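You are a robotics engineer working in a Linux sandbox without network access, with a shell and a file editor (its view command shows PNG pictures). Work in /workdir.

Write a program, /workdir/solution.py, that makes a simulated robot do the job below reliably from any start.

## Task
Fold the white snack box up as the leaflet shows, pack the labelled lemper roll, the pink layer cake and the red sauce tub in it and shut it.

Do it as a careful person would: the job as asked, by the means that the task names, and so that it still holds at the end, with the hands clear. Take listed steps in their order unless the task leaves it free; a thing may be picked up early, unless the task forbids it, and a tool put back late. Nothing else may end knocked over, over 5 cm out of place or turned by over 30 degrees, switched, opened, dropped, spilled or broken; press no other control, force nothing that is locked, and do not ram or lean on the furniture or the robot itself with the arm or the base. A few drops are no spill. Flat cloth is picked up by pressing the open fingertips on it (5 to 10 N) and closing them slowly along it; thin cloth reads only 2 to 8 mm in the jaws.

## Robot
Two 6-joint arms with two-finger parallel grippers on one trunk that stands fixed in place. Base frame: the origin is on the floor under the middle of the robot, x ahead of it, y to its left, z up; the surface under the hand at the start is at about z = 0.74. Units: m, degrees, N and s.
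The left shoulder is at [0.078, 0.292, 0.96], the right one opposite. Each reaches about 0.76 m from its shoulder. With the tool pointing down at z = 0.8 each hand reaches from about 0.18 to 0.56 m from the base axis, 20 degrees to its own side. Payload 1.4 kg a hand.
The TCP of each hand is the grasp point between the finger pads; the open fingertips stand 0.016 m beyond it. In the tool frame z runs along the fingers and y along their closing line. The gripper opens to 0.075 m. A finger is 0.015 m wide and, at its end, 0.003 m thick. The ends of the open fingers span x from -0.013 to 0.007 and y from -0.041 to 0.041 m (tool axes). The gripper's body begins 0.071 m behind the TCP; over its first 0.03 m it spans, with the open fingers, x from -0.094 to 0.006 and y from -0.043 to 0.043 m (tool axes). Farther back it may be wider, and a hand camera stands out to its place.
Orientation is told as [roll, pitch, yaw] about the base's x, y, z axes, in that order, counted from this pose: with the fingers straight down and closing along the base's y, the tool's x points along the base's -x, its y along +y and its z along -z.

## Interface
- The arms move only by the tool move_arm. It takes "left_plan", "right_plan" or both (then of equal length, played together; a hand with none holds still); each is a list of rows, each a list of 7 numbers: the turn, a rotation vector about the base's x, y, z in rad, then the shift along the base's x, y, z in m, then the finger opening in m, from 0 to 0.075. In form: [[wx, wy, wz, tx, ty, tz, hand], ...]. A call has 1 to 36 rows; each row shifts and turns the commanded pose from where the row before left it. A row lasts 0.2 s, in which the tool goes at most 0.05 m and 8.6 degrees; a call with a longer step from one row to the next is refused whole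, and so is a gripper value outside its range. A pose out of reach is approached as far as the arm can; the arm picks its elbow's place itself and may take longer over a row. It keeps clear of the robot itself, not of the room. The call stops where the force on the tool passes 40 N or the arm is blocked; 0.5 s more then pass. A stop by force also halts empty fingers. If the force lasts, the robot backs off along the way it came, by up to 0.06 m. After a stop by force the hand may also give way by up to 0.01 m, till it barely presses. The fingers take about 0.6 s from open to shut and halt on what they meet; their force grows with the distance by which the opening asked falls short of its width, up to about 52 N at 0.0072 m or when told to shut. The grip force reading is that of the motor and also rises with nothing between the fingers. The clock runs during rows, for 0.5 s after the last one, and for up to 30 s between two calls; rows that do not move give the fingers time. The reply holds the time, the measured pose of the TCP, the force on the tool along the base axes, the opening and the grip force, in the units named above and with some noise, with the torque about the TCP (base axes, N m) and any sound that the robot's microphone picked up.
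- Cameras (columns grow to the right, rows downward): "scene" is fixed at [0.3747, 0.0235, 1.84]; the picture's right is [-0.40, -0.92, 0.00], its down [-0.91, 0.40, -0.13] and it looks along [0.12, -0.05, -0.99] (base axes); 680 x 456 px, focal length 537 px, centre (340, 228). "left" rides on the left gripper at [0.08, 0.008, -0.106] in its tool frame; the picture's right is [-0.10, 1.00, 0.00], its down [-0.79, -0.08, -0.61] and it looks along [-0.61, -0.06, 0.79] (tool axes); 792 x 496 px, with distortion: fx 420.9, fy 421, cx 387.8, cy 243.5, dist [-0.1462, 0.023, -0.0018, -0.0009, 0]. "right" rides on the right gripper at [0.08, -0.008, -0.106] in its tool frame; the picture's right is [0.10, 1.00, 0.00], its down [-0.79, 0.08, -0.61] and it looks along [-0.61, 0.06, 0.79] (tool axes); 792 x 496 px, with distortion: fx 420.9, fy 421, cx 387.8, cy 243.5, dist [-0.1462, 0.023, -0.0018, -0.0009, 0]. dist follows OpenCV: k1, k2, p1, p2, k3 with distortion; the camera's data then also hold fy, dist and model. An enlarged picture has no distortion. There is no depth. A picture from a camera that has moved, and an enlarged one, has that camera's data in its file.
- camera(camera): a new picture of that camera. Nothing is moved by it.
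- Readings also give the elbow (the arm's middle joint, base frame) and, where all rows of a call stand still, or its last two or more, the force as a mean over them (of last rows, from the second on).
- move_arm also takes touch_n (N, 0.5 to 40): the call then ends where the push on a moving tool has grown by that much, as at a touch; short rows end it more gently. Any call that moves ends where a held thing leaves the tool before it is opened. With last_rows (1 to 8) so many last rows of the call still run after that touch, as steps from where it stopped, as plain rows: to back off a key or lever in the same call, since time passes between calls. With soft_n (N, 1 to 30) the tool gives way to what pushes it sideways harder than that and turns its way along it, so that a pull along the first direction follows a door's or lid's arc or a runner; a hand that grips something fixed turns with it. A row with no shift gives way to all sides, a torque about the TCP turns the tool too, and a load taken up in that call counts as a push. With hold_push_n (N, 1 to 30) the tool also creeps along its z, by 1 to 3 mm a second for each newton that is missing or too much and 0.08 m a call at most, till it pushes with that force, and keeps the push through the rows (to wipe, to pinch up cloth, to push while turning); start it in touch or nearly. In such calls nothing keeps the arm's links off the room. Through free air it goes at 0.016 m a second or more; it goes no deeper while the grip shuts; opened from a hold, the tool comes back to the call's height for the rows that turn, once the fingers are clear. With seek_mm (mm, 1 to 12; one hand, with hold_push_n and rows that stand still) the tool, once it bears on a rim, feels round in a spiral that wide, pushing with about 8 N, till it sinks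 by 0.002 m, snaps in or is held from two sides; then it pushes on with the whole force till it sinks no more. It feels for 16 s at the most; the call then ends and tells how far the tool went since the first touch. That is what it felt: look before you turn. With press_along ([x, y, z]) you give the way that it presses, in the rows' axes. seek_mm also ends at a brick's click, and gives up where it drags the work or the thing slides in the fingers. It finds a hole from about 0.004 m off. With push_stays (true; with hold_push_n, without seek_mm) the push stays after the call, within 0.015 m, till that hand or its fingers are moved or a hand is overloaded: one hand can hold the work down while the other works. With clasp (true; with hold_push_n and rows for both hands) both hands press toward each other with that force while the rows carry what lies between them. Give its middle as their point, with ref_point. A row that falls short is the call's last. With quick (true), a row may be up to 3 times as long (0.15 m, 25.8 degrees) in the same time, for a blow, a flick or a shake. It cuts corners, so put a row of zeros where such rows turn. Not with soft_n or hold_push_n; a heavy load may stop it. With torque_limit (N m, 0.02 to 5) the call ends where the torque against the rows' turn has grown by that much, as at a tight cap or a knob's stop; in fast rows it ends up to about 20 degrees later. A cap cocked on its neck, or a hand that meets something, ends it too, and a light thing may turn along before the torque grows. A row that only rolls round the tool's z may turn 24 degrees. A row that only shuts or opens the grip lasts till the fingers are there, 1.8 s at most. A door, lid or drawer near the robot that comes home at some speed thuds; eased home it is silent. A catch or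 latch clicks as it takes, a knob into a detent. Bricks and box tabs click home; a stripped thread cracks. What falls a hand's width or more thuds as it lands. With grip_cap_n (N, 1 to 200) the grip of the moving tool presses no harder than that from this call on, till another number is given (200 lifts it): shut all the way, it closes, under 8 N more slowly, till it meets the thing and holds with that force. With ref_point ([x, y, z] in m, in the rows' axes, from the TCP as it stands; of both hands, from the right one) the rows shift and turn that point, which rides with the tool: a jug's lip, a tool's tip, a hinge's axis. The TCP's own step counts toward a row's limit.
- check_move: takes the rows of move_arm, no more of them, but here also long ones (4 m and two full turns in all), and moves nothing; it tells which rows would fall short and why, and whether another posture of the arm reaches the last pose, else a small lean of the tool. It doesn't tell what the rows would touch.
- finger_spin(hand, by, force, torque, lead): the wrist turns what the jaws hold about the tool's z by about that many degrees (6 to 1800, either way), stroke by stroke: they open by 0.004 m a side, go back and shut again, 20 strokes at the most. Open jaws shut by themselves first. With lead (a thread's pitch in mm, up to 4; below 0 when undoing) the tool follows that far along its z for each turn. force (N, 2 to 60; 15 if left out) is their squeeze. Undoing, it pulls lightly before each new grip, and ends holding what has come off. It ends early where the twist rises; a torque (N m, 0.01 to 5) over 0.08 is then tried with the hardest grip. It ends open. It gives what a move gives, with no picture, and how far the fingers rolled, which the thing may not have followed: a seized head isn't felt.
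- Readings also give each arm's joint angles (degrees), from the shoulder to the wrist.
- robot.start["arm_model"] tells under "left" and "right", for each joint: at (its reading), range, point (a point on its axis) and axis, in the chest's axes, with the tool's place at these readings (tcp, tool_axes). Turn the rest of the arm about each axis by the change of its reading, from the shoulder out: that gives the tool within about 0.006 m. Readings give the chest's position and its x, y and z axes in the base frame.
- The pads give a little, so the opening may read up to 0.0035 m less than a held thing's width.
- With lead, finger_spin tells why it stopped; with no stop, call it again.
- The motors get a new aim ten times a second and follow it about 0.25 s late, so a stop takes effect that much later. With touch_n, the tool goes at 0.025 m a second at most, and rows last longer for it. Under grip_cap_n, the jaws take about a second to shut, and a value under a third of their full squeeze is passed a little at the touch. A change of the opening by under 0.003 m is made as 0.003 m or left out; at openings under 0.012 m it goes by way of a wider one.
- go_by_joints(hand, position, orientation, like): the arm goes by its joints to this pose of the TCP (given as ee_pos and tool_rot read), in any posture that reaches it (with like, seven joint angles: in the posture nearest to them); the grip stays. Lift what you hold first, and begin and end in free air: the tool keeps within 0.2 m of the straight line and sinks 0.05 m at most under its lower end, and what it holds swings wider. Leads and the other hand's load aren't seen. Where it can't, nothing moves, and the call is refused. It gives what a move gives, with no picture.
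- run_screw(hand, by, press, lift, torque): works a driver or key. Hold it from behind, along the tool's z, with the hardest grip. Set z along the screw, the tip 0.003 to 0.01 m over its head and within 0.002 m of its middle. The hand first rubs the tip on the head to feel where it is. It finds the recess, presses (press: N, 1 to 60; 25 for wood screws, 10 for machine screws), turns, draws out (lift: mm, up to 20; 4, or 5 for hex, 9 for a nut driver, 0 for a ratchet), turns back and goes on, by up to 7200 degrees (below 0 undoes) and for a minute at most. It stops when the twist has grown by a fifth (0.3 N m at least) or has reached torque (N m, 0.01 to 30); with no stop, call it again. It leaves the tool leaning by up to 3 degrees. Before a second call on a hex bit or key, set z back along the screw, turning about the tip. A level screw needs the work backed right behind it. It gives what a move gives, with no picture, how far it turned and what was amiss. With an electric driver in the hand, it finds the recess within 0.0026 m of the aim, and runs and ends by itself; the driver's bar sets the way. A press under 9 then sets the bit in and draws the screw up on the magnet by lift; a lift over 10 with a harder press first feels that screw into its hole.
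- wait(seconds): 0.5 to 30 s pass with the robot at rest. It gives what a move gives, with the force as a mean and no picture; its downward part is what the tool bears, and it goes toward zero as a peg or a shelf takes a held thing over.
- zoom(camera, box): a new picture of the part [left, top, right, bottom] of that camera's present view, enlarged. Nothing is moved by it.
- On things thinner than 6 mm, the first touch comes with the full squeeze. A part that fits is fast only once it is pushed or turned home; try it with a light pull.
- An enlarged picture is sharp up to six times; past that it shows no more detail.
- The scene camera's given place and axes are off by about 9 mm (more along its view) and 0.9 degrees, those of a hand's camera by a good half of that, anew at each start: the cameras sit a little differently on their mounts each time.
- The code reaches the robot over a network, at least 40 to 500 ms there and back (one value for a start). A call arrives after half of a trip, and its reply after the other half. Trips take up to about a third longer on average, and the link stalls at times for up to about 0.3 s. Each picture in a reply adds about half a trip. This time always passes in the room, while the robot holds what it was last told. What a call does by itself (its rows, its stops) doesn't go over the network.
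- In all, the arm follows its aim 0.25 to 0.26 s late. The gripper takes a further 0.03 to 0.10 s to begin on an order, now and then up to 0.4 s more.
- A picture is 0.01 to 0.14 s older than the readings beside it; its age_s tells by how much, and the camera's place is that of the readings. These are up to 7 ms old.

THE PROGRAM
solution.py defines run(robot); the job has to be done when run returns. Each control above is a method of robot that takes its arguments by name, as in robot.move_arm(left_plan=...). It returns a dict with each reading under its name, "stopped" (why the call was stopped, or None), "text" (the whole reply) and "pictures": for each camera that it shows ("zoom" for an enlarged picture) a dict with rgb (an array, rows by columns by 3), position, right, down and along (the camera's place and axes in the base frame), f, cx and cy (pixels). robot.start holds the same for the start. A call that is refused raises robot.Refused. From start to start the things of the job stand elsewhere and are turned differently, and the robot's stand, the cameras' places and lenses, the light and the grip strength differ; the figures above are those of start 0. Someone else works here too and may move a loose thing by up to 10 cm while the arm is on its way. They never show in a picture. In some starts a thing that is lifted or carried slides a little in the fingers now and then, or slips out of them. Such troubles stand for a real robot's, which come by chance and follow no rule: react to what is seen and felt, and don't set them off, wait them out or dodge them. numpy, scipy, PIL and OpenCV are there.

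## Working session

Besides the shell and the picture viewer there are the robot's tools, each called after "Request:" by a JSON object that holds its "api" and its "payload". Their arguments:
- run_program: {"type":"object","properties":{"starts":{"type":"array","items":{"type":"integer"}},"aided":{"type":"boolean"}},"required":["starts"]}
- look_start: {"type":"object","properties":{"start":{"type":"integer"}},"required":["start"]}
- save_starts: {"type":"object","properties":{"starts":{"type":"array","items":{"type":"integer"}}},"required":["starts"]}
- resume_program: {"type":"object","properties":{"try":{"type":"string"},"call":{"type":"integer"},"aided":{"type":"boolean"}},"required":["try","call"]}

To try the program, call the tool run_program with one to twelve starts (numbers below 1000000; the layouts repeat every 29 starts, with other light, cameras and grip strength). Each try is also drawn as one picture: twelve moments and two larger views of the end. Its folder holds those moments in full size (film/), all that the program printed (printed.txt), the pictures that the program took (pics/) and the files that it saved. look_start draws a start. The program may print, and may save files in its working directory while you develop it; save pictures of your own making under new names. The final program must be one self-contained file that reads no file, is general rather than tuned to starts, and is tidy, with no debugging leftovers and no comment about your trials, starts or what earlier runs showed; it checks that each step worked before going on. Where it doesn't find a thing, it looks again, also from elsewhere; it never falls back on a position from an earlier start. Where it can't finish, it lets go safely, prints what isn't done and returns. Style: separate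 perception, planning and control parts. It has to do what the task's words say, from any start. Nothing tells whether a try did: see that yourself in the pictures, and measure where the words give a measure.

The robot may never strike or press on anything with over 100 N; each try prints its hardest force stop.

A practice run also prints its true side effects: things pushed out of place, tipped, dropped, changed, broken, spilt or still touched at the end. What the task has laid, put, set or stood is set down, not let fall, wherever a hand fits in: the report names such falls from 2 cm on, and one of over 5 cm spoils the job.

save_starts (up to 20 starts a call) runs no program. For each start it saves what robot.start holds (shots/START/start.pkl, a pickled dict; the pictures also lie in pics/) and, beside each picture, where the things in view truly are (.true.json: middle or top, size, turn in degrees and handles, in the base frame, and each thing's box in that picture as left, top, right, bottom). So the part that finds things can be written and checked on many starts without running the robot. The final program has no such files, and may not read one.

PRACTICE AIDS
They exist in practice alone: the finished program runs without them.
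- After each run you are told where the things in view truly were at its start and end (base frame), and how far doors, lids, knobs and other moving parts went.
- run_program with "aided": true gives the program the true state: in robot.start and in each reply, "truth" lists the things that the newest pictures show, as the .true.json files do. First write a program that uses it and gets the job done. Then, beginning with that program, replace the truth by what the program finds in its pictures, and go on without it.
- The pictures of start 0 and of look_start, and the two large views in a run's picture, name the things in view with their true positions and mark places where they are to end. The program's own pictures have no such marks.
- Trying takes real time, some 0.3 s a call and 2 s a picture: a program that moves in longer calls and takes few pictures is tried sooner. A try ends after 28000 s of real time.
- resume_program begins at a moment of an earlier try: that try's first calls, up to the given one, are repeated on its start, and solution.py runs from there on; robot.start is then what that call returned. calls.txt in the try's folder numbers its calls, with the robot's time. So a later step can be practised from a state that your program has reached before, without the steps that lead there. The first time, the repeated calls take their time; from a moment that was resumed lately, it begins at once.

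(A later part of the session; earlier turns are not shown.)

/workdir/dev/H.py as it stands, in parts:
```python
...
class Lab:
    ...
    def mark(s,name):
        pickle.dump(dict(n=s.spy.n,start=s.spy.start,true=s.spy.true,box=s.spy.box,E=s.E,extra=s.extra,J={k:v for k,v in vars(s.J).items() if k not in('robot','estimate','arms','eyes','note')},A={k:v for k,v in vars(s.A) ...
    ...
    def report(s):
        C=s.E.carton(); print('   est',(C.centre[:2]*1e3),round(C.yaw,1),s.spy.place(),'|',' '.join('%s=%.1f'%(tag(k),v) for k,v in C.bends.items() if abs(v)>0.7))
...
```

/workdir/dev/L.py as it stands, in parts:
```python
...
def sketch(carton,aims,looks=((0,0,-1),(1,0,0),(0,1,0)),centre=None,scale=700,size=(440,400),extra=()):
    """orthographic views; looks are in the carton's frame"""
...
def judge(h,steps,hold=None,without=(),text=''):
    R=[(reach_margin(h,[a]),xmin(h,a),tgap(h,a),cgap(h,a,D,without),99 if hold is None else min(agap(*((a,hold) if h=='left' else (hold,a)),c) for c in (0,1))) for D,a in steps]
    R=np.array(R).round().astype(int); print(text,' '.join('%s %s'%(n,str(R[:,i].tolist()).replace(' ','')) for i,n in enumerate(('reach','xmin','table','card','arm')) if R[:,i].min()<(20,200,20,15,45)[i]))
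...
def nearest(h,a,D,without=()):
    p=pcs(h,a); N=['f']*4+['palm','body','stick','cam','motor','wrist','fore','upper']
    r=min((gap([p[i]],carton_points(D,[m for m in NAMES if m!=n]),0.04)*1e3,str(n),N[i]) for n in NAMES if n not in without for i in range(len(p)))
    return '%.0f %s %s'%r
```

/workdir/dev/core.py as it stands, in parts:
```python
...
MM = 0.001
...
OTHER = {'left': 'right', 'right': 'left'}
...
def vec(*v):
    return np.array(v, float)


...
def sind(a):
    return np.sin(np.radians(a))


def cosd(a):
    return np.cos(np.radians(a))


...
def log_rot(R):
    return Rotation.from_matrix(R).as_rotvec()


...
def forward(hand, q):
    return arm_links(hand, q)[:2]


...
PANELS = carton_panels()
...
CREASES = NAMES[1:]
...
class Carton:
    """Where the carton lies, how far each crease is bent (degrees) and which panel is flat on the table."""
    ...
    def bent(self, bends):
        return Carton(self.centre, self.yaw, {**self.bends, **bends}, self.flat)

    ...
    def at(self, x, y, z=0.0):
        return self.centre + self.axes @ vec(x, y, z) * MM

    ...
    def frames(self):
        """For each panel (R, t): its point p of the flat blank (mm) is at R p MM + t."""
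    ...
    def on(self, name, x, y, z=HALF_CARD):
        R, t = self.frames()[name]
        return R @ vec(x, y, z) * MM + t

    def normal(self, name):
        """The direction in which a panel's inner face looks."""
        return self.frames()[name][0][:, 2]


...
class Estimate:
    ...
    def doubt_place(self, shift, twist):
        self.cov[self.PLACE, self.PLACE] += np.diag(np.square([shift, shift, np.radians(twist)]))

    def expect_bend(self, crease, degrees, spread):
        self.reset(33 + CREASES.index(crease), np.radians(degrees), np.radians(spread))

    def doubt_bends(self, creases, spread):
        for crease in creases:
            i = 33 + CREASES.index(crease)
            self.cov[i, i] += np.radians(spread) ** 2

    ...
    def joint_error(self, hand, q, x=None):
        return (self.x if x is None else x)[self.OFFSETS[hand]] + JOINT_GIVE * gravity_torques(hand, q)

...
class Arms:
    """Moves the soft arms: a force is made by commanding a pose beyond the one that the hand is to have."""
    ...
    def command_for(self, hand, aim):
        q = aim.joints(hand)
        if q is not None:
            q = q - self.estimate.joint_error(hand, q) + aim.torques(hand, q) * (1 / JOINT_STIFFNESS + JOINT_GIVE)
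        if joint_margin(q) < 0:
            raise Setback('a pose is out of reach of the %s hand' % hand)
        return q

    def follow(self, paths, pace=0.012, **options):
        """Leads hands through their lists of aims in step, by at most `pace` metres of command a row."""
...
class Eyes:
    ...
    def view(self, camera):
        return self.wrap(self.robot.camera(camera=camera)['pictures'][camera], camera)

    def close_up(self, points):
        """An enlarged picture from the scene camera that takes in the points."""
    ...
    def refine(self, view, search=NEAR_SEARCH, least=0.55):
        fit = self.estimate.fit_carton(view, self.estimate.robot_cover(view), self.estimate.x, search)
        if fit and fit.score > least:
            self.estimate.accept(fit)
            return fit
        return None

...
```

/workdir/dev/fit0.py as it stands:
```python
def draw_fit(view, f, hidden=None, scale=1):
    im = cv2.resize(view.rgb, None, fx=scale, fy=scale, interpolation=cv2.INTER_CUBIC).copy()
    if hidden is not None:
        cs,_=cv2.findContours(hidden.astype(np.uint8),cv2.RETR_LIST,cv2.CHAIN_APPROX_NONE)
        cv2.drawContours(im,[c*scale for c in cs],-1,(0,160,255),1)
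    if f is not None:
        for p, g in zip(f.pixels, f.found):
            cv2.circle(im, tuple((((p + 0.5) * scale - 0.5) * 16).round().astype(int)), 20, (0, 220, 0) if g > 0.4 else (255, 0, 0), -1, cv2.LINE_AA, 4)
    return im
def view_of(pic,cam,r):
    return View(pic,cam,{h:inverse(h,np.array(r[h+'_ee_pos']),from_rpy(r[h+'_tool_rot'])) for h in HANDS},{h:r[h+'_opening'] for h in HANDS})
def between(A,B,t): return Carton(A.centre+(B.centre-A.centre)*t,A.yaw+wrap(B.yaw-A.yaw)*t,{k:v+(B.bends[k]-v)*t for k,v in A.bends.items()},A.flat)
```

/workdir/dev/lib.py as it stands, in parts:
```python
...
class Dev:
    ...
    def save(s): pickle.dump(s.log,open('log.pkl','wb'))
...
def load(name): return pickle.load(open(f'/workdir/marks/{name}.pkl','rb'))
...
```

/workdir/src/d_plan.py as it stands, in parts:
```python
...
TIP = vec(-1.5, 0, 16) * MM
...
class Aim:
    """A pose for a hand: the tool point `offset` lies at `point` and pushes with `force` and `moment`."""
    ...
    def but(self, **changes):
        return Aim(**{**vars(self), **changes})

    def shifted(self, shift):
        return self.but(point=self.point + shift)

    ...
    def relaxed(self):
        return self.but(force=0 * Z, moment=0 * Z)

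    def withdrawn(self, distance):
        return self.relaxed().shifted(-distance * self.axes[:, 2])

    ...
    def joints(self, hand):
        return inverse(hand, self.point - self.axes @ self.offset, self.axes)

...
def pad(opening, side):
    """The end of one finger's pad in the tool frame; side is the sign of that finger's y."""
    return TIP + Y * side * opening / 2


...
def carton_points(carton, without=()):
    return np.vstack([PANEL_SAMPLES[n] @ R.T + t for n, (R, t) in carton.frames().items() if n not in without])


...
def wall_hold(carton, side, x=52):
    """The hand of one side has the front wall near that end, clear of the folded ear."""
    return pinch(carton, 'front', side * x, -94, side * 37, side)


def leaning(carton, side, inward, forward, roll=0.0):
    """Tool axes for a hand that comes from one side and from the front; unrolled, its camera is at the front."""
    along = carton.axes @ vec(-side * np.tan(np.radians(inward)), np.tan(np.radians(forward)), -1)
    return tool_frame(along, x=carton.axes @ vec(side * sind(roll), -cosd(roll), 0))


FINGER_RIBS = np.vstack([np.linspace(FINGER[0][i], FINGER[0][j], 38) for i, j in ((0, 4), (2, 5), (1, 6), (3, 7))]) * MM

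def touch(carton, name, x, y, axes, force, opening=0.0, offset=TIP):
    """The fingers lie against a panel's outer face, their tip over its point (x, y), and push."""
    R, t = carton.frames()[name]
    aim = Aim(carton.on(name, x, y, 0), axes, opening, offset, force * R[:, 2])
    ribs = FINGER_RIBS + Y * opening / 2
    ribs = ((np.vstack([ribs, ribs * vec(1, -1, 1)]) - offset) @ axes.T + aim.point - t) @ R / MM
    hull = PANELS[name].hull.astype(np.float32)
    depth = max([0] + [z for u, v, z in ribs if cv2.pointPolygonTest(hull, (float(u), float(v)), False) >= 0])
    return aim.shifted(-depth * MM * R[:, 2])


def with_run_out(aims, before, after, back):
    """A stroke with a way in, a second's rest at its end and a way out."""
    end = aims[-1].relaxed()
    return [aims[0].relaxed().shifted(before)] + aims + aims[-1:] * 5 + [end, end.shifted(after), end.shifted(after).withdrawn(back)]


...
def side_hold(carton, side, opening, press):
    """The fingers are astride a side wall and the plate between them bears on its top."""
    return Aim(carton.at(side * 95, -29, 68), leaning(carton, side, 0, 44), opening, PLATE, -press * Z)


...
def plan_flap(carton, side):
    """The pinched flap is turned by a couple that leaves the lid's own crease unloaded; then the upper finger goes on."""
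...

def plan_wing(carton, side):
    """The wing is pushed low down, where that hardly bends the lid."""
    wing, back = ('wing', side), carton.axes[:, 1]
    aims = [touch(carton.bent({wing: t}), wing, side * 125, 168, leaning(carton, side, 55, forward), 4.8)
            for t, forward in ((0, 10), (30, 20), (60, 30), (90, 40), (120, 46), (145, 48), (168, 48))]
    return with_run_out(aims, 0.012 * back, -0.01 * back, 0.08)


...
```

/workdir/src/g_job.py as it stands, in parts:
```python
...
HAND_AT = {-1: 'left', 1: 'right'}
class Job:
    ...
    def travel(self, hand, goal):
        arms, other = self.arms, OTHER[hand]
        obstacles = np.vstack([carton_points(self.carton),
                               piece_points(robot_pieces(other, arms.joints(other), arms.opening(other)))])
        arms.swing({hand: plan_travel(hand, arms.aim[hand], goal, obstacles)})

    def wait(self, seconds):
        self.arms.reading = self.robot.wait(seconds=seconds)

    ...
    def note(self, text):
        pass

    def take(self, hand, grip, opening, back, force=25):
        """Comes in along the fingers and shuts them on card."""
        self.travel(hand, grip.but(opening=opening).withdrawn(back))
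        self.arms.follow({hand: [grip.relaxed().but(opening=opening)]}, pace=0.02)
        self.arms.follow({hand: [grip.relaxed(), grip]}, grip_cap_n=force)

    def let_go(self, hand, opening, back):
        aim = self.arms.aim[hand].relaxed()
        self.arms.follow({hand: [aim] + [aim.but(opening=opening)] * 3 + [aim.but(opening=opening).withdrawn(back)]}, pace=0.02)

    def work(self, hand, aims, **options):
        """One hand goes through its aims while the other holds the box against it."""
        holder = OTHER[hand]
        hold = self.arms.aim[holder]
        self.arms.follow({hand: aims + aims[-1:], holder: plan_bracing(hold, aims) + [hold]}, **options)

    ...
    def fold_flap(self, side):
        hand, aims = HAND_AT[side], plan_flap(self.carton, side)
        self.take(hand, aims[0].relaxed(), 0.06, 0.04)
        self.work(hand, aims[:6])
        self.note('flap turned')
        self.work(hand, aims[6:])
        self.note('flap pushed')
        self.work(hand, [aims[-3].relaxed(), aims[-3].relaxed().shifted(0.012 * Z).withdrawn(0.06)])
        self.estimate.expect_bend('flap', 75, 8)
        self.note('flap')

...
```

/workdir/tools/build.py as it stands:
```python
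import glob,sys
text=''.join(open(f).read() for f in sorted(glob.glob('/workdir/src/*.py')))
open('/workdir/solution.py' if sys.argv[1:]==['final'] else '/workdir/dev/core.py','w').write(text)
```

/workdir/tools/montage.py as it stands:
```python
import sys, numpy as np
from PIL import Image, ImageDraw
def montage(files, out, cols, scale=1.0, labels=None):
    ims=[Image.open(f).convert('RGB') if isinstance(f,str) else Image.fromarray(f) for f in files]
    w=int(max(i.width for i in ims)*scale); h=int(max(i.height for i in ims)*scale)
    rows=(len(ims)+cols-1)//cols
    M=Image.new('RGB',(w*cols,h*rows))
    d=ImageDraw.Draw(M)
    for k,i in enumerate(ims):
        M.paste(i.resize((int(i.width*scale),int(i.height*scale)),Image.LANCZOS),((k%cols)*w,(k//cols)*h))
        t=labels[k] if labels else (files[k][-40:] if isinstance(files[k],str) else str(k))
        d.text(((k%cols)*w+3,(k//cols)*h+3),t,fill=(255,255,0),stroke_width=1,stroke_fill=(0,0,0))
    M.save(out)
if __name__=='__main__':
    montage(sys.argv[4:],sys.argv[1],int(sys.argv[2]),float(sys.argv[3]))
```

View /workdir/runs/057_start28/film.png

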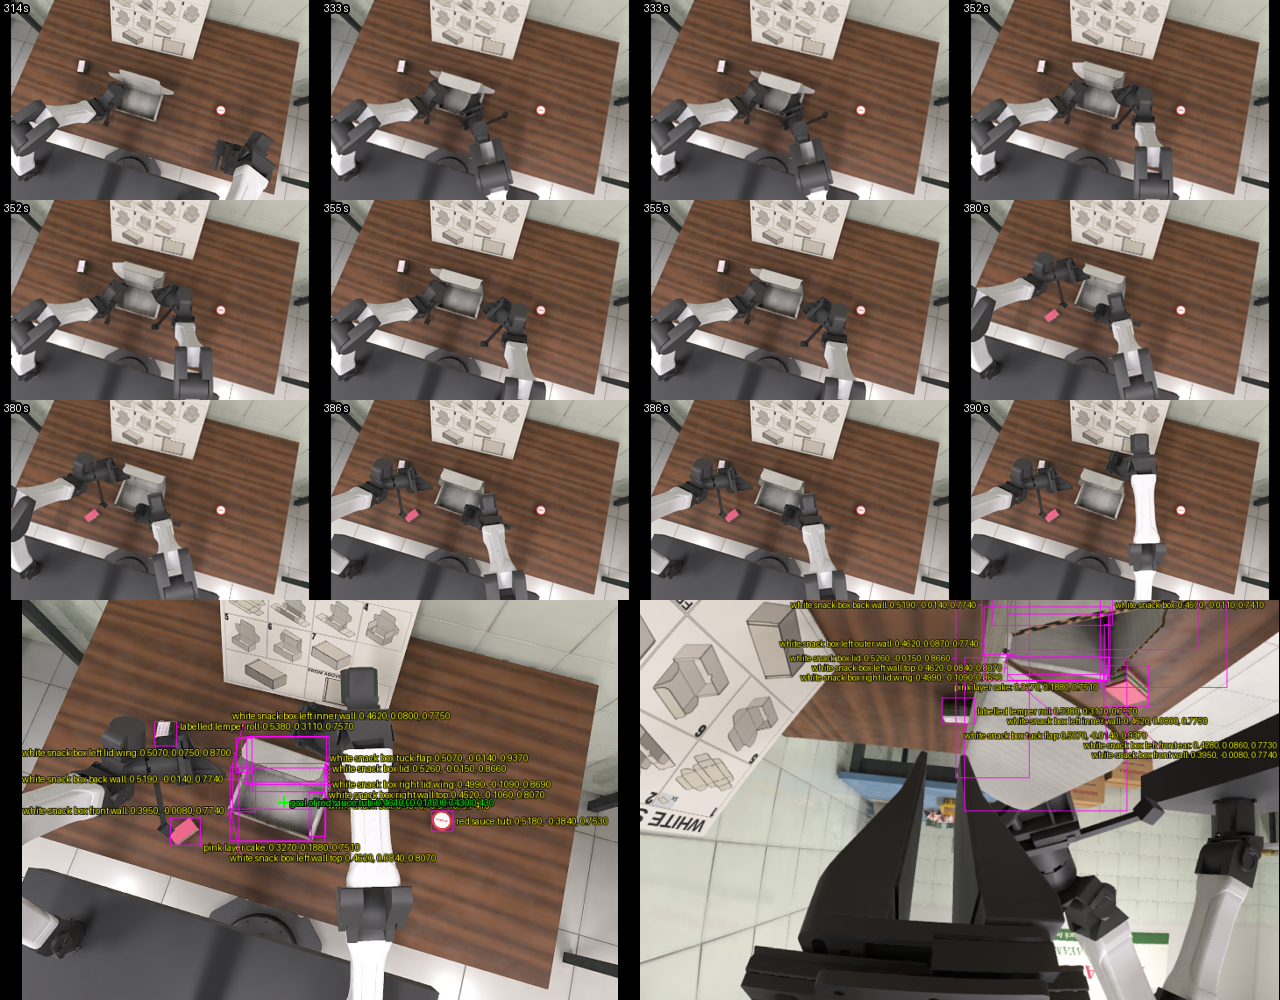

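```bash
cd /workdir; cat dev/L.py; cat tools/dry.py
```

```text
"""offline: everything in src plus helpers"""
import glob,json,pickle,sys,time,subprocess
from PIL import Image
subprocess.run([sys.executable,'/workdir/tools/build.py'])
from core import *
exec(open('/workdir/dev/fit0.py').read())
sys.path.insert(0,'/workdir/tools')
from montage import montage
np.set_printoptions(precision=3,suppress=True,linewidth=200)
def load_pic(f):
    p=json.load(open(f.replace('.png','.json'))); p['rgb']=np.array(Image.open(f).convert('RGB')); return p
def sketch(carton,aims,looks=((0,0,-1),(1,0,0),(0,1,0)),centre=None,scale=700,size=(440,400),extra=()):
    """orthographic views; looks are in the carton's frame"""
    ims=[]; c=carton.at(0,0,90) if centre is None else centre
    shapes=[(np.column_stack([PANELS[n].hull,np.full(len(PANELS[n].hull),1.5)])*MM@R.T+t,(235,225,180)) for n,(R,t) in carton.frames().items()]
    for h,a in aims.items():
        if a.joints(h) is not None: shapes+=[(p,(120,160,255) if h=='left' else (255,140,120)) for p in robot_pieces(h,a.joints(h),a.opening)]
    shapes+=[(p,(100,220,100)) for p in extra]
    for d in looks:
        d=carton.axes@unit(d); r=carton.axes[:,0] if abs(d[2])>0.95 else unit(np.cross(d,Z)); dn=np.cross(d,r); im=np.full((size[1],size[0],3),255,np.uint8)
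        for pts,col in sorted(shapes,key=lambda s:-(s[0].mean(0)@d)):
            hull=cv2.convexHull((np.column_stack([(pts-c)@r,(pts-c)@dn])*scale+np.array(size)/2).round().astype(np.int32))
            o=im.copy(); cv2.fillConvexPoly(o,hull,col); im=cv2.addWeighted(o,0.55,im,0.45,0); cv2.polylines(im,[hull],True,(40,40,40),1,cv2.LINE_AA)
        ims.append(im)
    return ims
def pcs(h,a,cmd=False):
    q=a.joints(h)
    if q is None: return None
    if cmd: q=q+a.torques(h,q)*(1/JOINT_STIFFNESS+JOINT_GIVE)
    return robot_pieces(h,q,a.opening)
def cgap(h,a,C,without=(),fingers=True):
    p=pcs(h,a)
    return -99 if p is None else gap(p if fingers else p[2:],carton_points(C,without))*1e3
def tgap(h,a):
    p=pcs(h,a)
    return -99 if p is None else (np.vstack(p[2:])[:,2].min()-TABLE)*1e3
def agap(l,r,cmd=False):
    a,b=pcs('left',l,cmd),pcs('right',r,cmd)
    return -99 if a is None or b is None else gap(a,piece_points(b),0.12)*1e3
def xmin(h,a,cmd=True):
    p=pcs(h,a,cmd)
    if p is None: return -99
    P=np.vstack(p[:-2]); P=P[P[:,2]<1.03]
    return P[:,0].min()*1e3
def frame(C,head,lean,roll):
    """head: lean heading (deg, box frame); roll: heading (box frame) of the tool x axis"""
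    d=lambda a:C.axes@vec(cosd(a),sind(a),0)
    z=pointing(d(head),lean); R=turn(np.cross(-Z,z)/max(np.linalg.norm(np.cross(-Z,z)),1e-9),lean)
    return tool_frame(z,x=R@d(roll))
def search_hold(h,C,pt,force,cartons,others,opening=0.0,leans=(0,12,24,36),without=('base',),top=6,heads=range(0,360,30),rolls=range(0,360,30)):
    P=np.vstack([carton_points(c,without) for c in cartons]); O=np.vstack([piece_points(pcs(OTHER[h],a)) for a in others]) if others else np.zeros((0,3)); out=[]
    for lean in leans:
        for head in (heads if lean else [0]):
            for roll in rolls:
                a=Aim(C.at(*pt),frame(C,head,lean,roll),opening,force=force)
                m=reach_margin(h,[a,a.withdrawn(0.04)])
                if m<4: continue
                p=pcs(h,a); g=gap(p,P)*1e3; o=gap(p,O,0.08)*1e3; t=tgap(h,a); xm=xmin(h,a)
                out.append((min(m/12,g/15,o/50,t/20,(xm-175)/25),head,lean,roll,round(m),round(g),round(o),round(t),round(xm)))
    out.sort(key=lambda r:(-min(r[0],1),r[2],-r[0]))
    for r in out[:top]: print('  score %.2f head %d lean %d roll %d | margin %d card %d arm %d table %d xmin %d'%r)
    return out
def judge(h,steps,hold=None,without=(),text=''):
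    R=[(reach_margin(h,[a]),xmin(h,a),tgap(h,a),cgap(h,a,D,without),99 if hold is None else min(agap(*((a,hold) if h=='left' else (hold,a)),c) for c in (0,1))) for D,a in steps]
    R=np.array(R).round().astype(int); print(text,' '.join('%s %s'%(n,str(R[:,i].tolist()).replace(' ','')) for i,n in enumerate(('reach','xmin','table','card','arm')) if R[:,i].min()<(20,200,20,15,45)[i]))
def margins(h,D,a,hold,without,ahead=None):
    r=reach_margin(h,[a])
    if r<0: return (r,0,0,0,0)
    pts=carton_points(D,without); p=pcs(h,a)
    return (r,min(xmin(h,a),xmin(h,a,False)),tgap(h,a),gap(p,pts,0.03)*1e3,99 if hold is None else gap(pcs(h,a,True),hold,0.06)*1e3)
def optimise(h,make,P,hold,without,want=(20,200,20,18,45),scale=(10,10,10,6,12),smooth=0.004,steps=(12,6,3),free=None):
    """make(i,p)->(D,aim); coordinate descent on the rows of P"""
    P=np.array(P,float); cache={}; hp=None if hold is None else piece_points(pcs(OTHER[h],hold))
    def cost(i,p):
        k=(i,*p)
        if k not in cache:
            D,a=make(i,p); m=np.array(margins(h,D,a,hp,without)); cache[k]=(np.sum((np.maximum(want-m,0)/scale)**2),m)
        return cache[k][0]
    total=lambda P:sum(cost(i,p) for i,p in enumerate(P))+smooth*np.sum(np.diff(P,axis=0)**2)/4
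    best=total(P); n=len(P)
    groups=[[i] for i in range(n)]+[list(range(i)) for i in range(2,n+1)]+[list(range(i,n)) for i in range(1,n-1)]
    for st in steps:
        better=True
        while better:
            better=False
            for g in groups:
                for j in (range(P.shape[1]) if free is None else free):
                    for d in (st,-st):
                        Q=P.copy(); Q[g,j]+=d; c=total(Q)
                        if c<best-1e-3: best,P,better=c,Q,True
    print('cost %.2f'%best)
    for i,p in enumerate(P): print('  ',p.round().astype(int).tolist(),cache[(i,*p)][1].round().astype(int))
    return P
def nearest(h,a,D,without=()):
    p=pcs(h,a); N=['f']*4+['palm','body','stick','cam','motor','wrist','fore','upper']
    r=min((gap([p[i]],carton_points(D,[m for m in NAMES if m!=n]),0.04)*1e3,str(n),N[i]) for n in NAMES if n not in without for i in range(len(p)))
    return '%.0f %s %s'%r
"""dry run of solution.py: a robot that only follows its commands; reports reach / body / arm clashes"""
import sys,pickle,re,os,subprocess,runpy
subprocess.run([sys.executable,'/workdir/tools/build.py']); sys.path.insert(0,'/workdir/dev')
import H; from H import *
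src=open('/workdir/solution.py').read(); m=re.search(r"Lab\(robot,'(\w+)'",src)
class Fake:
    class Refused(Exception): pass
    def __init__(s):
        if m:
            k=pickle.load(open(f'/workdir/marks/{m.group(1)}.pkl','rb')); s.first=k['start']; s.start=dict(k['A']['reading']); s.pose={h:forward(h,k['A']['command'][h]) for h in HANDS}
        else:
            s.first=s.start=pickle.load(open('/workdir/shots/%s/start.pkl'%(sys.argv[1:] or [28])[0],'rb')); s.pose={h:(np.array(s.start[h+'_ee_pos']),from_rpy(s.start[h+'_tool_rot'])) for h in HANDS}
        s.r={k:v for k,v in s.start.items() if k!='truth'}; s.start.pop('truth',None); s.n=0; s.rows=0
    def move_arm(s,**k):
        s.n+=1; worst=[9,9]; n=max(len(k.get(h+'_plan',())) for h in HANDS); s.rows+=n
        for i in range(n):
            for h in HANDS:
                if h+'_plan' in k:
                    r=np.array(k[h+'_plan'][i]); assert np.linalg.norm(r[3:6])<0.05 and np.linalg.norm(r[:3])<np.radians(8.6) and 0<=r[6]<=0.075,(h,r)
                    s.pose[h]=(s.pose[h][0]+r[3:6],exp_rot(r[:3])@s.pose[h][1]); s.r[h+'_opening']=max(r[6],0.0024)
            if i%2==0 or i==n-1:
                P={h:robot_pieces(h,inverse(h,*s.pose[h]),s.r[h+'_opening']) for h in HANDS}
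                V=np.vstack([p for h in HANDS for p in P[h][:10]]); worst[0]=min(worst[0],V[V[:,2]<1.03][:,0].min()); worst[1]=min(worst[1],gap(P['left'],piece_points(P['right']),0.03))
        if worst[0]<0.18 or worst[1]<0.015:
            import traceback; ln=[f.lineno for f in traceback.extract_stack() if f.filename.endswith('solution.py')]
            print('!! line',ln,'xmin %.0f arms %.0f'%(worst[0]*1e3,worst[1]*1e3),file=sys.stderr)
        for h in HANDS: s.r[h+'_ee_pos']=s.pose[h][0]; s.r[h+'_tool_rot']=to_rpy(s.pose[h][1])
        s.r.update(stopped=None,text=''); return dict(s.r)
    def wait(s,**k): return dict(s.r,text='')
    def camera(s,camera): return {'pictures':s.first['pictures']}
    def zoom(s,**k): return {'pictures':{'zoom':s.first['pictures']['scene']}}
H.Lab.mark=lambda s,n:None; H.Lab.keep=lambda *a:None; H.Lab.sync=lambda s,C=None:s.E.carton() if C is None else s.expect(C); Eyes.refine=Eyes.measure_bend=lambda *a,**k:None
os.chdir('/tmp'); f=Fake(); so=sys.stdout
if 'v' not in sys.argv: sys.stdout=open('/dev/null','w')
runpy.run_path('/workdir/solution.py')['run'](f); print('dry ok',f.n,'calls',f.rows,'rows',file=so)
```

```bash
cd /workdir; python3 - <<'E'
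import re
s=open('src/d_plan.py').read()
old=s[s.index("def touch("):s.index("def with_run_out")]
new='''def touch(carton, name, x, y, axes, force, opening=0.0, offset=TIP):
    """The finger that `offset` is on, or both, lie against a panel's outer face, the tip over its point (x, y), and push."""
    R, t = carton.frames()[name]
    aim = Aim(carton.on(name, x, y, 0), axes, opening, offset, force * R[:, 2])
    ribs = np.vstack([(FINGER_RIBS + Y * opening / 2) * vec(1, s, 1) for s in (1, -1) if s * offset[1] >= 0])
    ribs = ((ribs - offset) @ axes.T + aim.point - t) @ R / MM
    hull = PANELS[name].hull.astype(np.float32)
    depth = max([0] + [z for u, v, z in ribs if cv2.pointPolygonTest(hull, (float(u), float(v)), False) >= 0])
    return aim.shifted(-depth * MM * R[:, 2])


def front_pad(carton, axes, opening):
    return pad(opening, -np.sign(axes[:, 1] @ carton.axes[:, 1]))


'''
s=s.replace(old,new)
old=s[s.index("def plan_wing("):]
new='''def squeezed(aim, point):
    """The fingers shut round a point and stay so for a second."""
    return [aim.but(point=point, offset=TIP, opening=0.0, force=0.5 * aim.force * vec(0, 0, 1))] * 8


def plan_flap_crease(carton, side):
    """The front finger takes the flap down, the other goes behind the lid, and they squeeze the two together."""
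    axes, aims = leaning(carton, side, 50, 0, 90), []
    for t, opening, back, down in ((carton.bends['flap'], 0.062, 0, 0), (100, 0.062, 0.3, 1.6), (120, 0.056, 1.2, 3.0),
                                   (138, 0.04, 2.4, 3.6)):
        aims.append(Aim(carton.bent({'flap': t}).on('flap', side * 25, 282, 0), axes, opening,
                        front_pad(carton, axes, opening), carton.axes @ vec(0, back, -down)))
    leave = [aim.relaxed() for aim in (aims[3], aims[2], aims[0])]
    return [aims[0].shifted(0.025 * Z)] + aims + squeezed(aims[-1], carton.on('lid', side * 25, 216, 3)) + leave


def plan_wing(carton, side):
    """The front finger takes the wing round, low down, where that hardly bends the lid; then wing and lid are squeezed."""
    wing, axes = ('wing', side), leaning(carton, side, 52, 0, -90)
    aims = [touch(carton.bent({wing: t}), wing, side * 124, 171, axes, 4.8, opening, front_pad(carton, axes, opening))
            for t, opening in ((0, 0.064), (30, 0.064), (60, 0.064), (90, 0.064), (115, 0.06), (138, 0.04))]
    leave = [aims[5].relaxed(), aims[4].relaxed(), aims[3].withdrawn(0.01), aims[3].withdrawn(0.06)]
    return ([aims[0].relaxed().shifted(0.012 * carton.axes[:, 1])] + aims
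            + squeezed(aims[-1], carton.on('lid', side * 52, 171, 3)) + leave)


def lid_pusher(carton, side, angle):
    """The shut fingers lie across the flap's crease and press so steeply that the table's friction holds the box."""
    moment = np.clip(0.025 * (angle - carton.bends['lid']), 0, 0.33)
    carton, slant = carton.bent({'lid': angle}), np.interp(angle, (20, 70), (13, 5))
    axes = leaning(carton, side, np.interp(angle, (30, 80), (30, 42)), np.interp(angle, (45, 85), (58, 36)))
    force = moment / (0.1195 * sind(angle + slant)) * (carton.axes @ vec(0, -sind(slant), -cosd(slant)))
    ridge = carton.on('lid', side * 45, 247, 0)
    aim = Aim(ridge, axes, 0.0, vec(6, 0, -8) * MM, force)
    sunk = (ridge + axes @ (vec(6, 0, 15) * MM - aim.offset) - ridge) @ carton.normal('lid')
    return aim.shifted(-max(sunk, 0) * carton.normal('lid'))


def flap_guide(carton, side, reach, force):
    return touch(carton, 'flap', side * 45, 246 + reach, leaning(carton, side, 50, 44), force)
'''
s=s.replace(old,new); open('src/d_plan.py','w').write(s)
E
cat > /tmp/t.py <<'E'
import sys; sys.path.insert(0,'/workdir/dev')
from L import *
for cx in (0.43,0.455):
  C=Carton((cx,0),270).bent({k:90 for k in CREASES if k not in ('lid','flap',('wing',1),('wing',-1))}).bent({'flap':72})
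  hold=side_hold(C,-1,0,12)
  A=plan_flap_crease(C,1); fl=[72,72,100,120,138]+[178]*8+[138,120,100]
  judge('right',[(C.bent({'flap':f}),a) for f,a in zip(fl,A)][:6]+[(C,A[-1])],hold,('flap','lid'),'crease')
  C=C.bent({'flap':102})
  for s,h,hold in ((1,'right',side_hold(C,-1,0,12)),(-1,'left',wall_hold(C,1,45))):
    A=plan_wing(C,s); ws=[0,0,30,60,90,115,138]+[178]*8+[138,115,100,100]; st=[(C.bent({('wing',s):w}),a) for w,a in zip(ws,A)]
    judge(h,st[:8]+st[-2:],hold,(('wing',s),'lid'),'wing%d'%s); print([nearest(h,a,D,(('wing',s),)) for D,a in st[:8]])
  print('holder',nearest('right',wall_hold(C,1,45),C.bent({('wing',1):100}),('front',)))
  C=C.bent({('wing',1):100,('wing',-1):100,'lid':-3})
  for s,h in ((1,'right'),(-1,'left')):
    T=(-3,5,12,25,40,50,60,72,82,90)
    judge(h,[(C.bent({'lid':t}),lid_pusher(C,s,t)) for t in T],None,('lid','flap'),'push')
    for t,f,b in ((48,100,38),(48,114,38),(60,114,34),(72,112,25)):
        D=C.bent({'lid':t,'flap':f}); judge(OTHER[h],[(D,flap_guide(D,-s,b,0.5))],lid_pusher(C,s,t),('flap',),'  guide')
ims=[]
for t in (-3,25,60,90):
    D=C.bent({'lid':t,'flap':102 if t<50 else 114 if t<80 else 90}); a={'right':lid_pusher(C,1,t)}
    if t==60: a['left']=flap_guide(D,-1,34,0)
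    ims.append(np.vstack(sketch(D,a,looks=((-1,0,0),(0,1,0)),scale=900,size=(400,360),centre=C.at(0,-20,130))))
Image.fromarray(np.hstack(ims)).save('/workdir/view/a.png')
E
python3 /tmp/t.py
```

```text
crease card [60,51,37,27,18,10,51] arm [37,38,43,45,48,60,38]
wing1 reach [27,27,26,24,19,15,12,12,22,30]
['28 lid f', '26 lid f', '24 lid f', '29 lid f', '27 lid f', '24 lid f', '12 lid f', '-1 lid f']
wing-1 reach [27,27,26,24,19,15,12,12,22,30]
['28 lid f', '26 lid f', '24 lid f', '29 lid f', '27 lid f', '24 lid f', '12 lid f', '-2 lid f']
holder 6 ('inner', 1) f
push card [22,26,28,29,28,27,27,28,16,7]
  guide 
  guide card [9]
  guide card [2]
  guide card [1]
push card [22,26,28,29,28,27,27,28,17,7]
  guide 
  guide card [9]
  guide card [2]
  guide card [1]
crease card [60,51,37,27,18,10,51] arm [36,41,46,48,52,58,41]
wing1 reach [25,25,26,24,20,16,13,12,22,30]
['28 lid f', '26 lid f', '24 lid f', '29 lid f', '27 lid f', '24 lid f', '12 lid f', '-1 lid f']
wing-1 reach [25,25,26,24,20,16,13,12,22,30]
['28 lid f', '26 lid f', '24 lid f', '29 lid f', '27 lid f', '24 lid f', '12 lid f', '-2 lid f']
holder 6 ('inner', 1) f
push card [22,26,28,29,28,27,27,28,16,7]
  guide 
  guide card [9]
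  guide card [2]
  guide card [1]
push card [22,26,28,29,28,27,27,28,17,7]
  guide 
  guide card [9]
  guide card [2]
  guide card [1]
```

View /workdir/view/a.png

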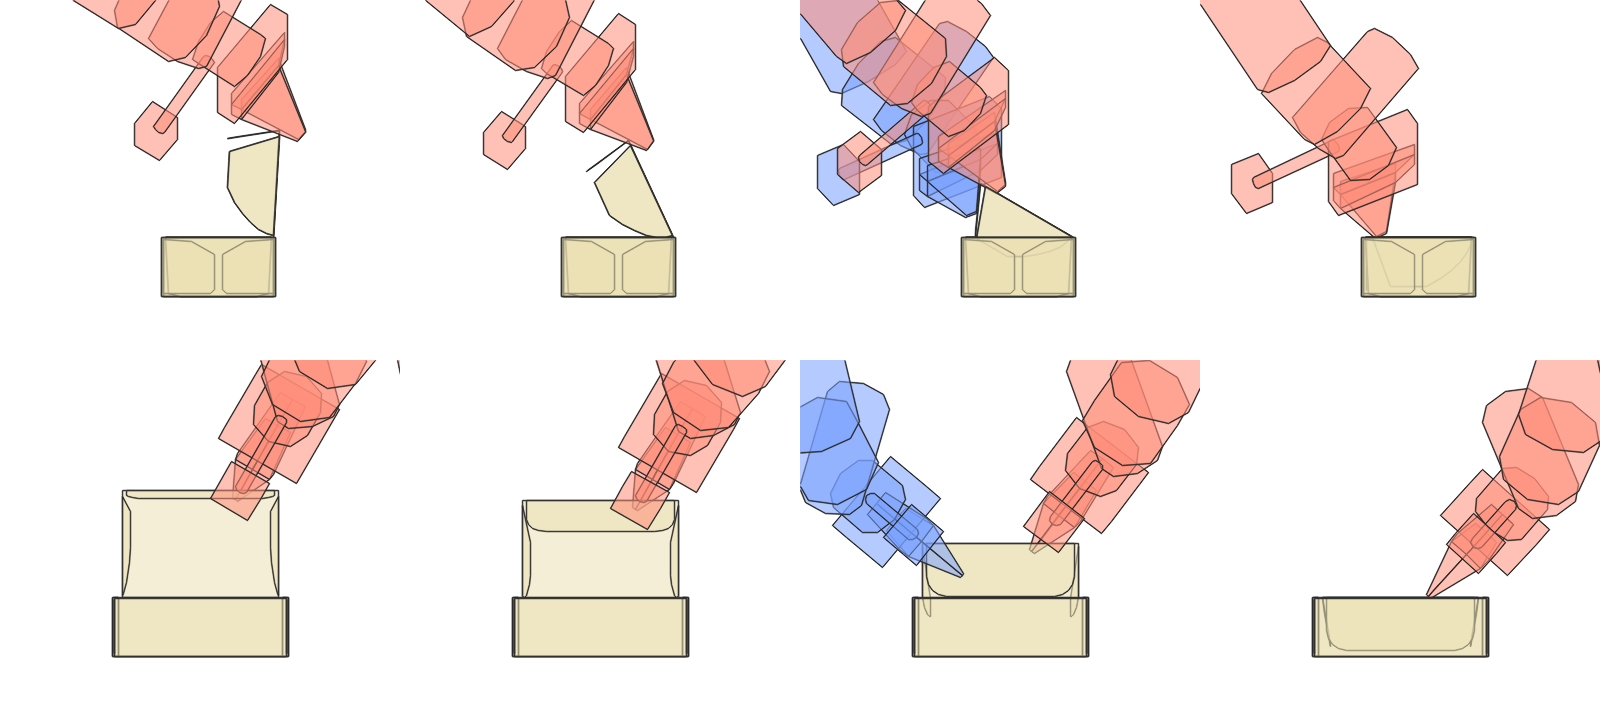

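```bash
cd /workdir; python3 - <<'E'
s=open('src/d_plan.py').read()
s=s.replace("vec(6, 0, -8) * MM, force)","vec(6, 0, -12) * MM, force)").replace("leaning(carton, side, 50, 44), force)","leaning(carton, side, 50, 50), force)")
open('src/d_plan.py','w').write(s)
s=open('src/g_job.py').read()
old=s[s.index("        self.estimate.expect_bend('flap', 75, 8)"):]
new='''        self.estimate.expect_bend('flap', 72, 8)
        self.note('flap')
        aims = plan_flap_crease(self.carton, side)
        self.travel(hand, aims[0])
        self.work(hand, aims[1:5])
        self.note('flap down')
        self.work(hand, aims[5:-3], grip_cap_n=20)
        self.note('flap squeezed')
        self.work(hand, aims[-3:] + aims[:1])
        self.estimate.expect_bend('flap', 100, 5)
        self.note('flap')

    def fold_wing(self, side):
        hand, aims = HAND_AT[side], plan_wing(self.carton, side)
        self.travel(hand, aims[0].withdrawn(0.04))
        self.work(hand, aims[:7])
        self.note('wing pushed')
        self.work(hand, aims[7:-4], grip_cap_n=20)
        self.note('wing squeezed')
        self.work(hand, aims[-4:])
        self.estimate.expect_bend(('wing', side), 100, 5)
        self.note('wing')

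    def shut_lid(self, side):
        hand, guide, arms, carton = HAND_AT[side], HAND_AT[-side], self.arms, self.carton
        start = carton.bends['lid']
        self.travel(hand, lid_pusher(carton, side, start).shifted(0.02 * Z))
        for t in (start, start + 6, start + 14, 24, 36, 48):
            arms.follow({hand: [lid_pusher(carton, side, t)]})
            self.note('lid %d' % t)
        self.estimate.expect_bend('lid', 48, 3)
        stations = ((48, 98, 38, 0), (48, 114, 38, 0.6), (60, 114, 34, 0.6), (72, 112, 25, 0.6))
        guides = [flap_guide(carton.bent({'lid': t, 'flap': f}), -side, reach, force) for t, f, reach, force in stations]
        self.travel(guide, guides[0].withdrawn(0.02))
        for aim, (t, *_) in zip(guides, stations):
            arms.follow({hand: [lid_pusher(carton, side, t)], guide: [aim]})
            self.note('guided %d' % t)
        arms.follow({guide: [guides[-1].withdrawn(0.05)]}, pace=0.02)
        shut = lid_pusher(carton, side, 90)
        arms.follow({hand: [lid_pusher(carton, side, 81), shut]})
        self.note('shut')
        for press in (6, 12, 20):
            arms.follow({hand: [shut.but(force=-press * Z)]})
            self.note('press')
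        arms.follow({hand: [shut.relaxed(), shut.relaxed().shifted(0.07 * Z)]})
'''
s=s.replace(old,new); open('src/g_job.py','w').write(s)
E
cat > solution.py <<'E'
import sys; sys.path.insert(0,'/workdir/dev')
from H import *
def run(robot):
    L=Lab(robot,'formed'); A,E,I,J=L.A,L.E,L.I,L.J
    def look():
        E.doubt_place(0.006,2); f=I.refine(I.close_up(carton_points(J.carton)),least=0.4); L.report(); I.view('scene')
    look(); J.fold_flap(1); look(); J.fold_wing(1); look(); L.mark('wing1')
    J.take('right',wall_hold(J.carton,1,45).but(force=-10*Z),0.02,0.06); J.let_go('left',0.03,0.09); look(); J.fold_wing(-1)
    J.let_go('right',0.02,0.07); E.doubt_bends(['lid','flap',('wing',1),('wing',-1)],5); look(); L.mark('wings')
    J.shut_lid(1); J.note('off'); J.wait(5); I.view('scene'); J.note('off'); L.report()
E
python3 tools/dry.py
```

```text
dry ok 41 calls 435 rows!! line [10] xmin 179 arms 30
```

Request:
{"api": "resume_program", "payload": {"try": "runs/055_start28", "call": 134, "aided": true}}

```text
start 28: the program crashed; ended at 334 s after 7 calls; force stops 0; side effects: sb box flap is still touched; sb box left side is still touched; sb box left inner is still touched; sb box left roll is still touched; picture: runs/058_start28/film.png
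truly, at the start (base frame, m): white snack box middle [0.458, -0.008, 0.741], turned 179.0 degrees; labelled lemper roll middle [0.538, 0.311, 0.757], turned -80.0 degrees; white snack box inside top [0.458, -0.012, 0.743], turned 179.0 degrees; pink layer cake middle [0.326, 0.187, 0.751], turned 53.0 degrees; red sauce tub middle [0.518, -0.384, 0.753], turned -85.0 degrees; white snack box right lid wing middle [0.343, -0.192, 0.741], turned to 0.0 degrees (shut 90.0, open 0.0); white snack box right back ear middle [0.334, -0.097, 0.741], turned to 0.0 degrees (shut 90.0, open 0.0); white snack box lid middle [0.454, -0.194, 0.741], turned to -0.0 degrees (shut 90.0, open 0.0); white snack box back wall middle [0.456, -0.102, 0.741], turned to -0.0 degrees (shut 90.0, open 0.0); white snack box tuck flap middle [0.452, -0.283, 0.741], turned to -0.0 degrees (shut 90.0, open 0.0); white snack box right front ear middle [0.338, 0.088, 0.741], turned to -0.0 degrees (shut 90.0, open 0.0); white snack box right outer wall middle [0.327, -0.005, 0.741], turned to 0.0 degrees (shut 90.0, open 0.0); white snack box right wall top middle [0.292, -0.004, 0.741], turned to 0.0 degrees (shut 90.0, open 0.0); white snack box right inner wall middle [0.256, -0.003, 0.741], turned to 0.0 degrees (shut 90.0, open 0.0); white snack box left lid wing middle [0.565, -0.197, 0.741], turned to 0.0 degrees (shut 90.0, open 0.0); white snack box front wall middle [0.461, 0.086, 0.741], turned to 0.0 degrees (shut 90.0, open 0.0)
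truly, at the end (base frame, m): white snack box middle [0.454, -0.01, 0.742], turned -91.0 degrees; labelled lemper roll middle [0.538, 0.311, 0.757], turned -80.0 degrees; white snack box inside top [0.458, -0.01, 0.744], turned -91.0 degrees; pink layer cake middle [0.327, 0.188, 0.751], turned 55.0 degrees; red sauce tub middle [0.518, -0.384, 0.753], turned -85.0 degrees; white snack box left outer wall middle [0.457, 0.088, 0.775], turned to 89.9 degrees (shut 90.0, open 0.0); white snack box left inner wall middle [0.456, 0.082, 0.775], turned to 90.1 degrees (shut 90.0, open 0.0); white snack box left back ear middle [0.491, 0.084, 0.774], turned to 89.6 degrees (shut 90.0, open 0.0); white snack box left wall top middle [0.456, 0.085, 0.807], turned to 90.4 degrees (shut 90.0, open 0.0); white snack box left front ear middle [0.422, 0.086, 0.774], turned to 89.6 degrees (shut 90.0, open 0.0); white snack box tuck flap middle [0.489, -0.011, 0.938], turned to 68.4 degrees (shut 90.0, open 0.0); white snack box right lid wing middle [0.513, -0.123, 0.868], turned to 1.4 degrees (shut 90.0, open 0.0); white snack box lid middle [0.516, -0.012, 0.867], turned to 0.8 degrees (shut 90.0, open 0.0); white snack box back wall middle [0.516, -0.011, 0.775], turned to 89.2 degrees (shut 90.0, open 0.0); white snack box left lid wing middle [0.518, 0.1, 0.868], turned to 1.3 degrees (shut 90.0, open 0.0); white snack box front wall middle [0.392, -0.008, 0.774], turned to 89.2 degrees (shut 90.0, open 0.0)
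truly, parts that move: white snack box right lid wing turns from 90 (shut) to 0 (open) degrees: 0 at the start, 0 to 1.4 on the way, 1.4 at the end; white snack box right back ear turns from 90 (shut) to 0 (open) degrees: 0 at the start, 0 to 0 on the way, 0 at the end; white snack box lid turns from 90 (shut) to 0 (open) degrees: -0 at the start, -0.1 to 5.1 on the way, 0.8 at the end; white snack box back wall turns from 90 (shut) to 0 (open) degrees: -0 at the start, -0 to 89.7 on the way, 89.2 at the end; white snack box tuck flap turns from 90 (shut) to 0 (open) degrees: -0 at the start, -0 to 73 on the way, 68.4 at the end; white snack box right front ear turns from 90 (shut) to 0 (open) degrees: -0 at the start, -0 to -0 on the way, -0 at the end; white snack box right outer wall turns from 90 (shut) to 0 (open) degrees: 0 at the start, 0 to 89.6 on the way, 89.6 at the end; white snack box right wall top turns from 90 (shut) to 0 (open) degrees: 0 at the start, 0 to 87.9 on the way, 87.9 at the end
   est [450.9  -5.1] -91.1 box [451  -9 741] yaw -92.0 tilt 0 | front=88.0 back=89.2 flap=1.3 fe+=90.0 be+=90.0 o+=90.0 r+=90.0 i+=90.0 w+=0.8 fe-=90.0 be-=90.0 o-=90.1 r-=89.9 i-=89.9 w-=1.5
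#140 flap turned l(-94,-42,67)F(-0,2,-14)o9 r(49,32,195)F(-0,1,-6)o50 box d(4,1,0) | front=89.2 back=89.4 lid=5.1 flap=73.0 fe+=89.5? be+=89.5? o+=89.6? r+=87.9 i+=91.4? w+=1.4 fe-=89.8 be-=89.8 o-=90.2 r-=90.4 i-=90.1 w-=1.3
  NOTE 141 stops so far: 1
  NOTE 141 stopped in row 9 (right hand): the arm was blocked; the commanded pose is now the measured one
Traceback (most recent call last):
  File "solution.py", line 7, in run
    look(); J.fold_flap(1); look(); J.fold_wing(1); look(); L.mark('wing1')
            ~~~~~~~~~~~^^^
  File "/workdir/dev/core.py", line 1319, in fold_flap
    self.work(hand, aims[6:])
    ~~~~~~~~~^^^^^^^^^^^^^^^^
  File "/workdir/dev/core.py", line 1257, in work
    self.arms.follow({hand: aims + aims[-1:], holder: plan_bracing(hold, aims) + [hold]}, **options)
    ~~~~~~~~~~~~~~~~^^^^^^^^^^^^^^^^^^^^^^^^^^^^^^^^^^^^^^^^^^^^^^^^^^^^^^^^^^^^^^^^^^^^^^^^^^^^^^^^
  File "/workdir/dev/core.py", line 1093, in follow
    self.play(steps, **options)
    ~~~~~~~~~^^^^^^^^^^^^^^^^^^
  File "/workdir/dev/core.py", line 1131, in play
    raise Stopped(stop)
core.Stopped: stopped in row 9 (right hand): the arm was blocked; the commanded pose is now the measured one
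```

```bash
cd /workdir; ls runs/058_start28 runs/058_start28/film; tail -5 runs/058_start28/calls.txt | cut -c1-600
```

```text
runs/058_start28:
calls.txt
film
film.png
pics
printed.txt
solution.py

runs/058_start28/film:
00_314s.png
01_314s.png
02_316s.png
03_316s.png
04_316s.png
05_316s.png
06_334s.png
07_334s.png
08_334s.png
09_334s.png
10_334s.png
11_334s.png
137 320.3 s move_arm
138 321.6 s move_arm
139 325.9 s move_arm
140 331.2 s move_arm
141 334.2 s move_arm
```

View /workdir/runs/058_start28/film.png

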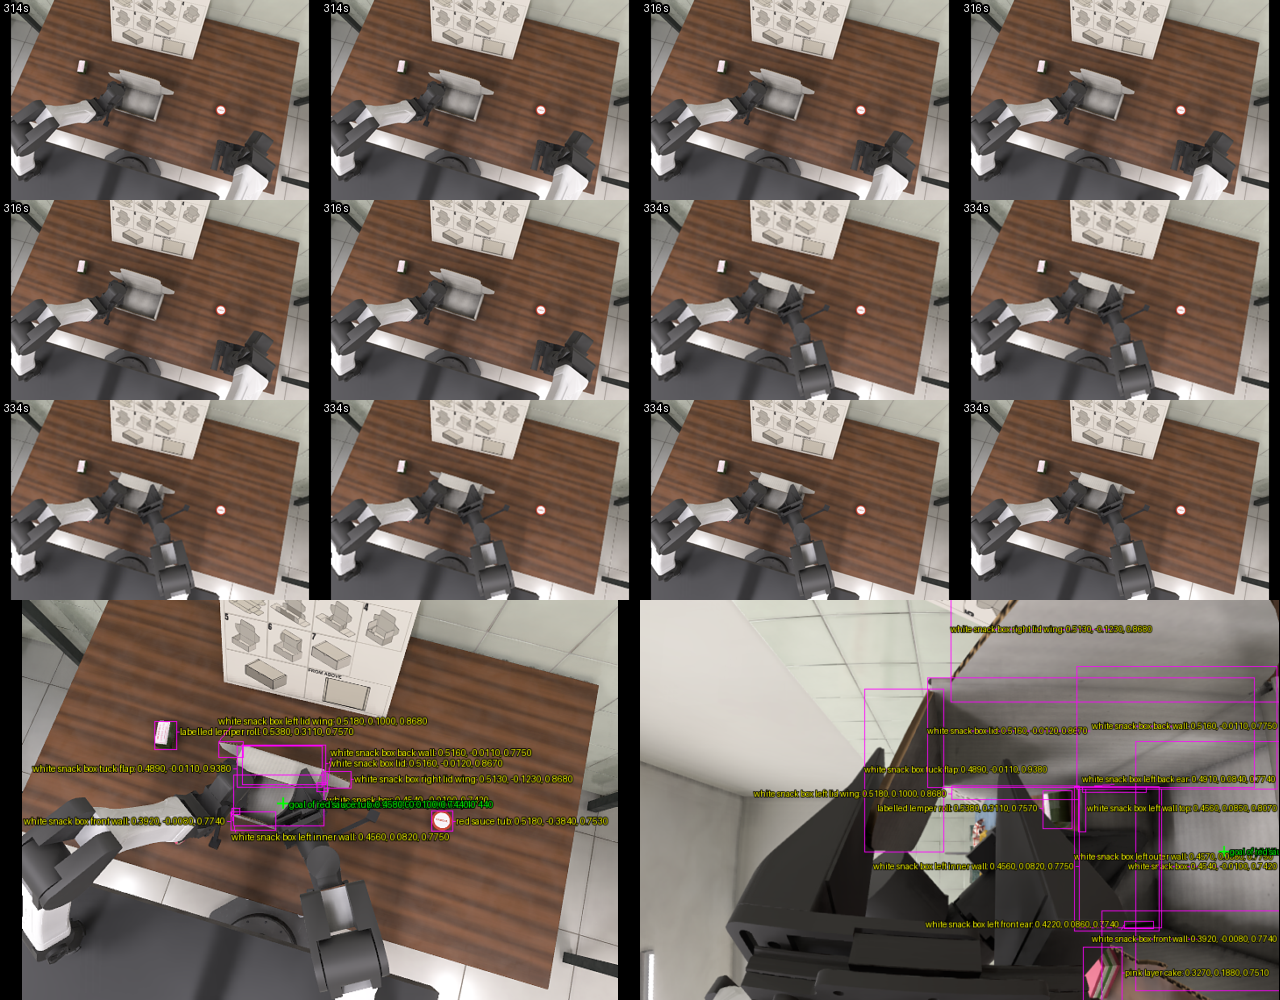

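```bash
cd /workdir; cat > /tmp/t.py <<'E'
import sys; sys.path.insert(0,'/workdir/dev')
from L import *
import H
m=pickle.load(open('/workdir/marks/formed.pkl','rb')); E=m['E']; C=Carton((0.4509,-0.0051),-91.1,E.carton().bends)
aims=plan_flap(C,1)
class R: pass
A=Arms.__new__(Arms); A.estimate=E; A.aim={'right':aims[5]}; A.command={'right':A.command_for('right',aims[5])}
def play(steps,**k):
    here=aims[5].but(point=C.at(49,32,195)); q0=here.joints('right'); q0=q0-E.joint_error('right',q0); p0,R0=forward('right',q0)
    for i,(a,q) in enumerate(steps['right']):
        p,Rr=forward('right',q); print(i+1,'lag mm %.0f deg %.1f'%(np.linalg.norm(p-p0)*1e3,np.degrees(np.linalg.norm(log_rot(Rr@R0.T)))),np.degrees(q-q0).round(1),a.force.round(1))
A.play=play; A.follow({'right':aims[6:]})
E
python3 /tmp/t.py; grep -l "blocked" runs/*/printed.txt
```

```text
1 lag mm 76 deg 14.0 [0.6 3.9 1.5 7.9 2.1 1.9] [ 1.9 -0.  -6.2]
2 lag mm 87 deg 15.5 [0.5 5.2 1.6 7.9 2.3 2.1] [ 2.1 -0.  -6.8]
3 lag mm 98 deg 17.0 [0.5 6.5 1.7 7.9 2.4 2.3] [ 2.4 -0.  -7.5]
4 lag mm 104 deg 16.5 [-0.   9.8  0.5  5.2  2.7  2.3] [ 3.4 -0.1 -7.4]
5 lag mm 105 deg 15.9 [-0.5 11.2 -0.5  4.1  2.7  2.2] [ 3.9 -0.1 -7.2]
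6 lag mm 106 deg 15.4 [-0.9 12.7 -1.6  3.1  2.7  2.1] [ 4.4 -0.1 -7. ]
runs/027_start28/printed.txt
runs/058_start28/printed.txt
```

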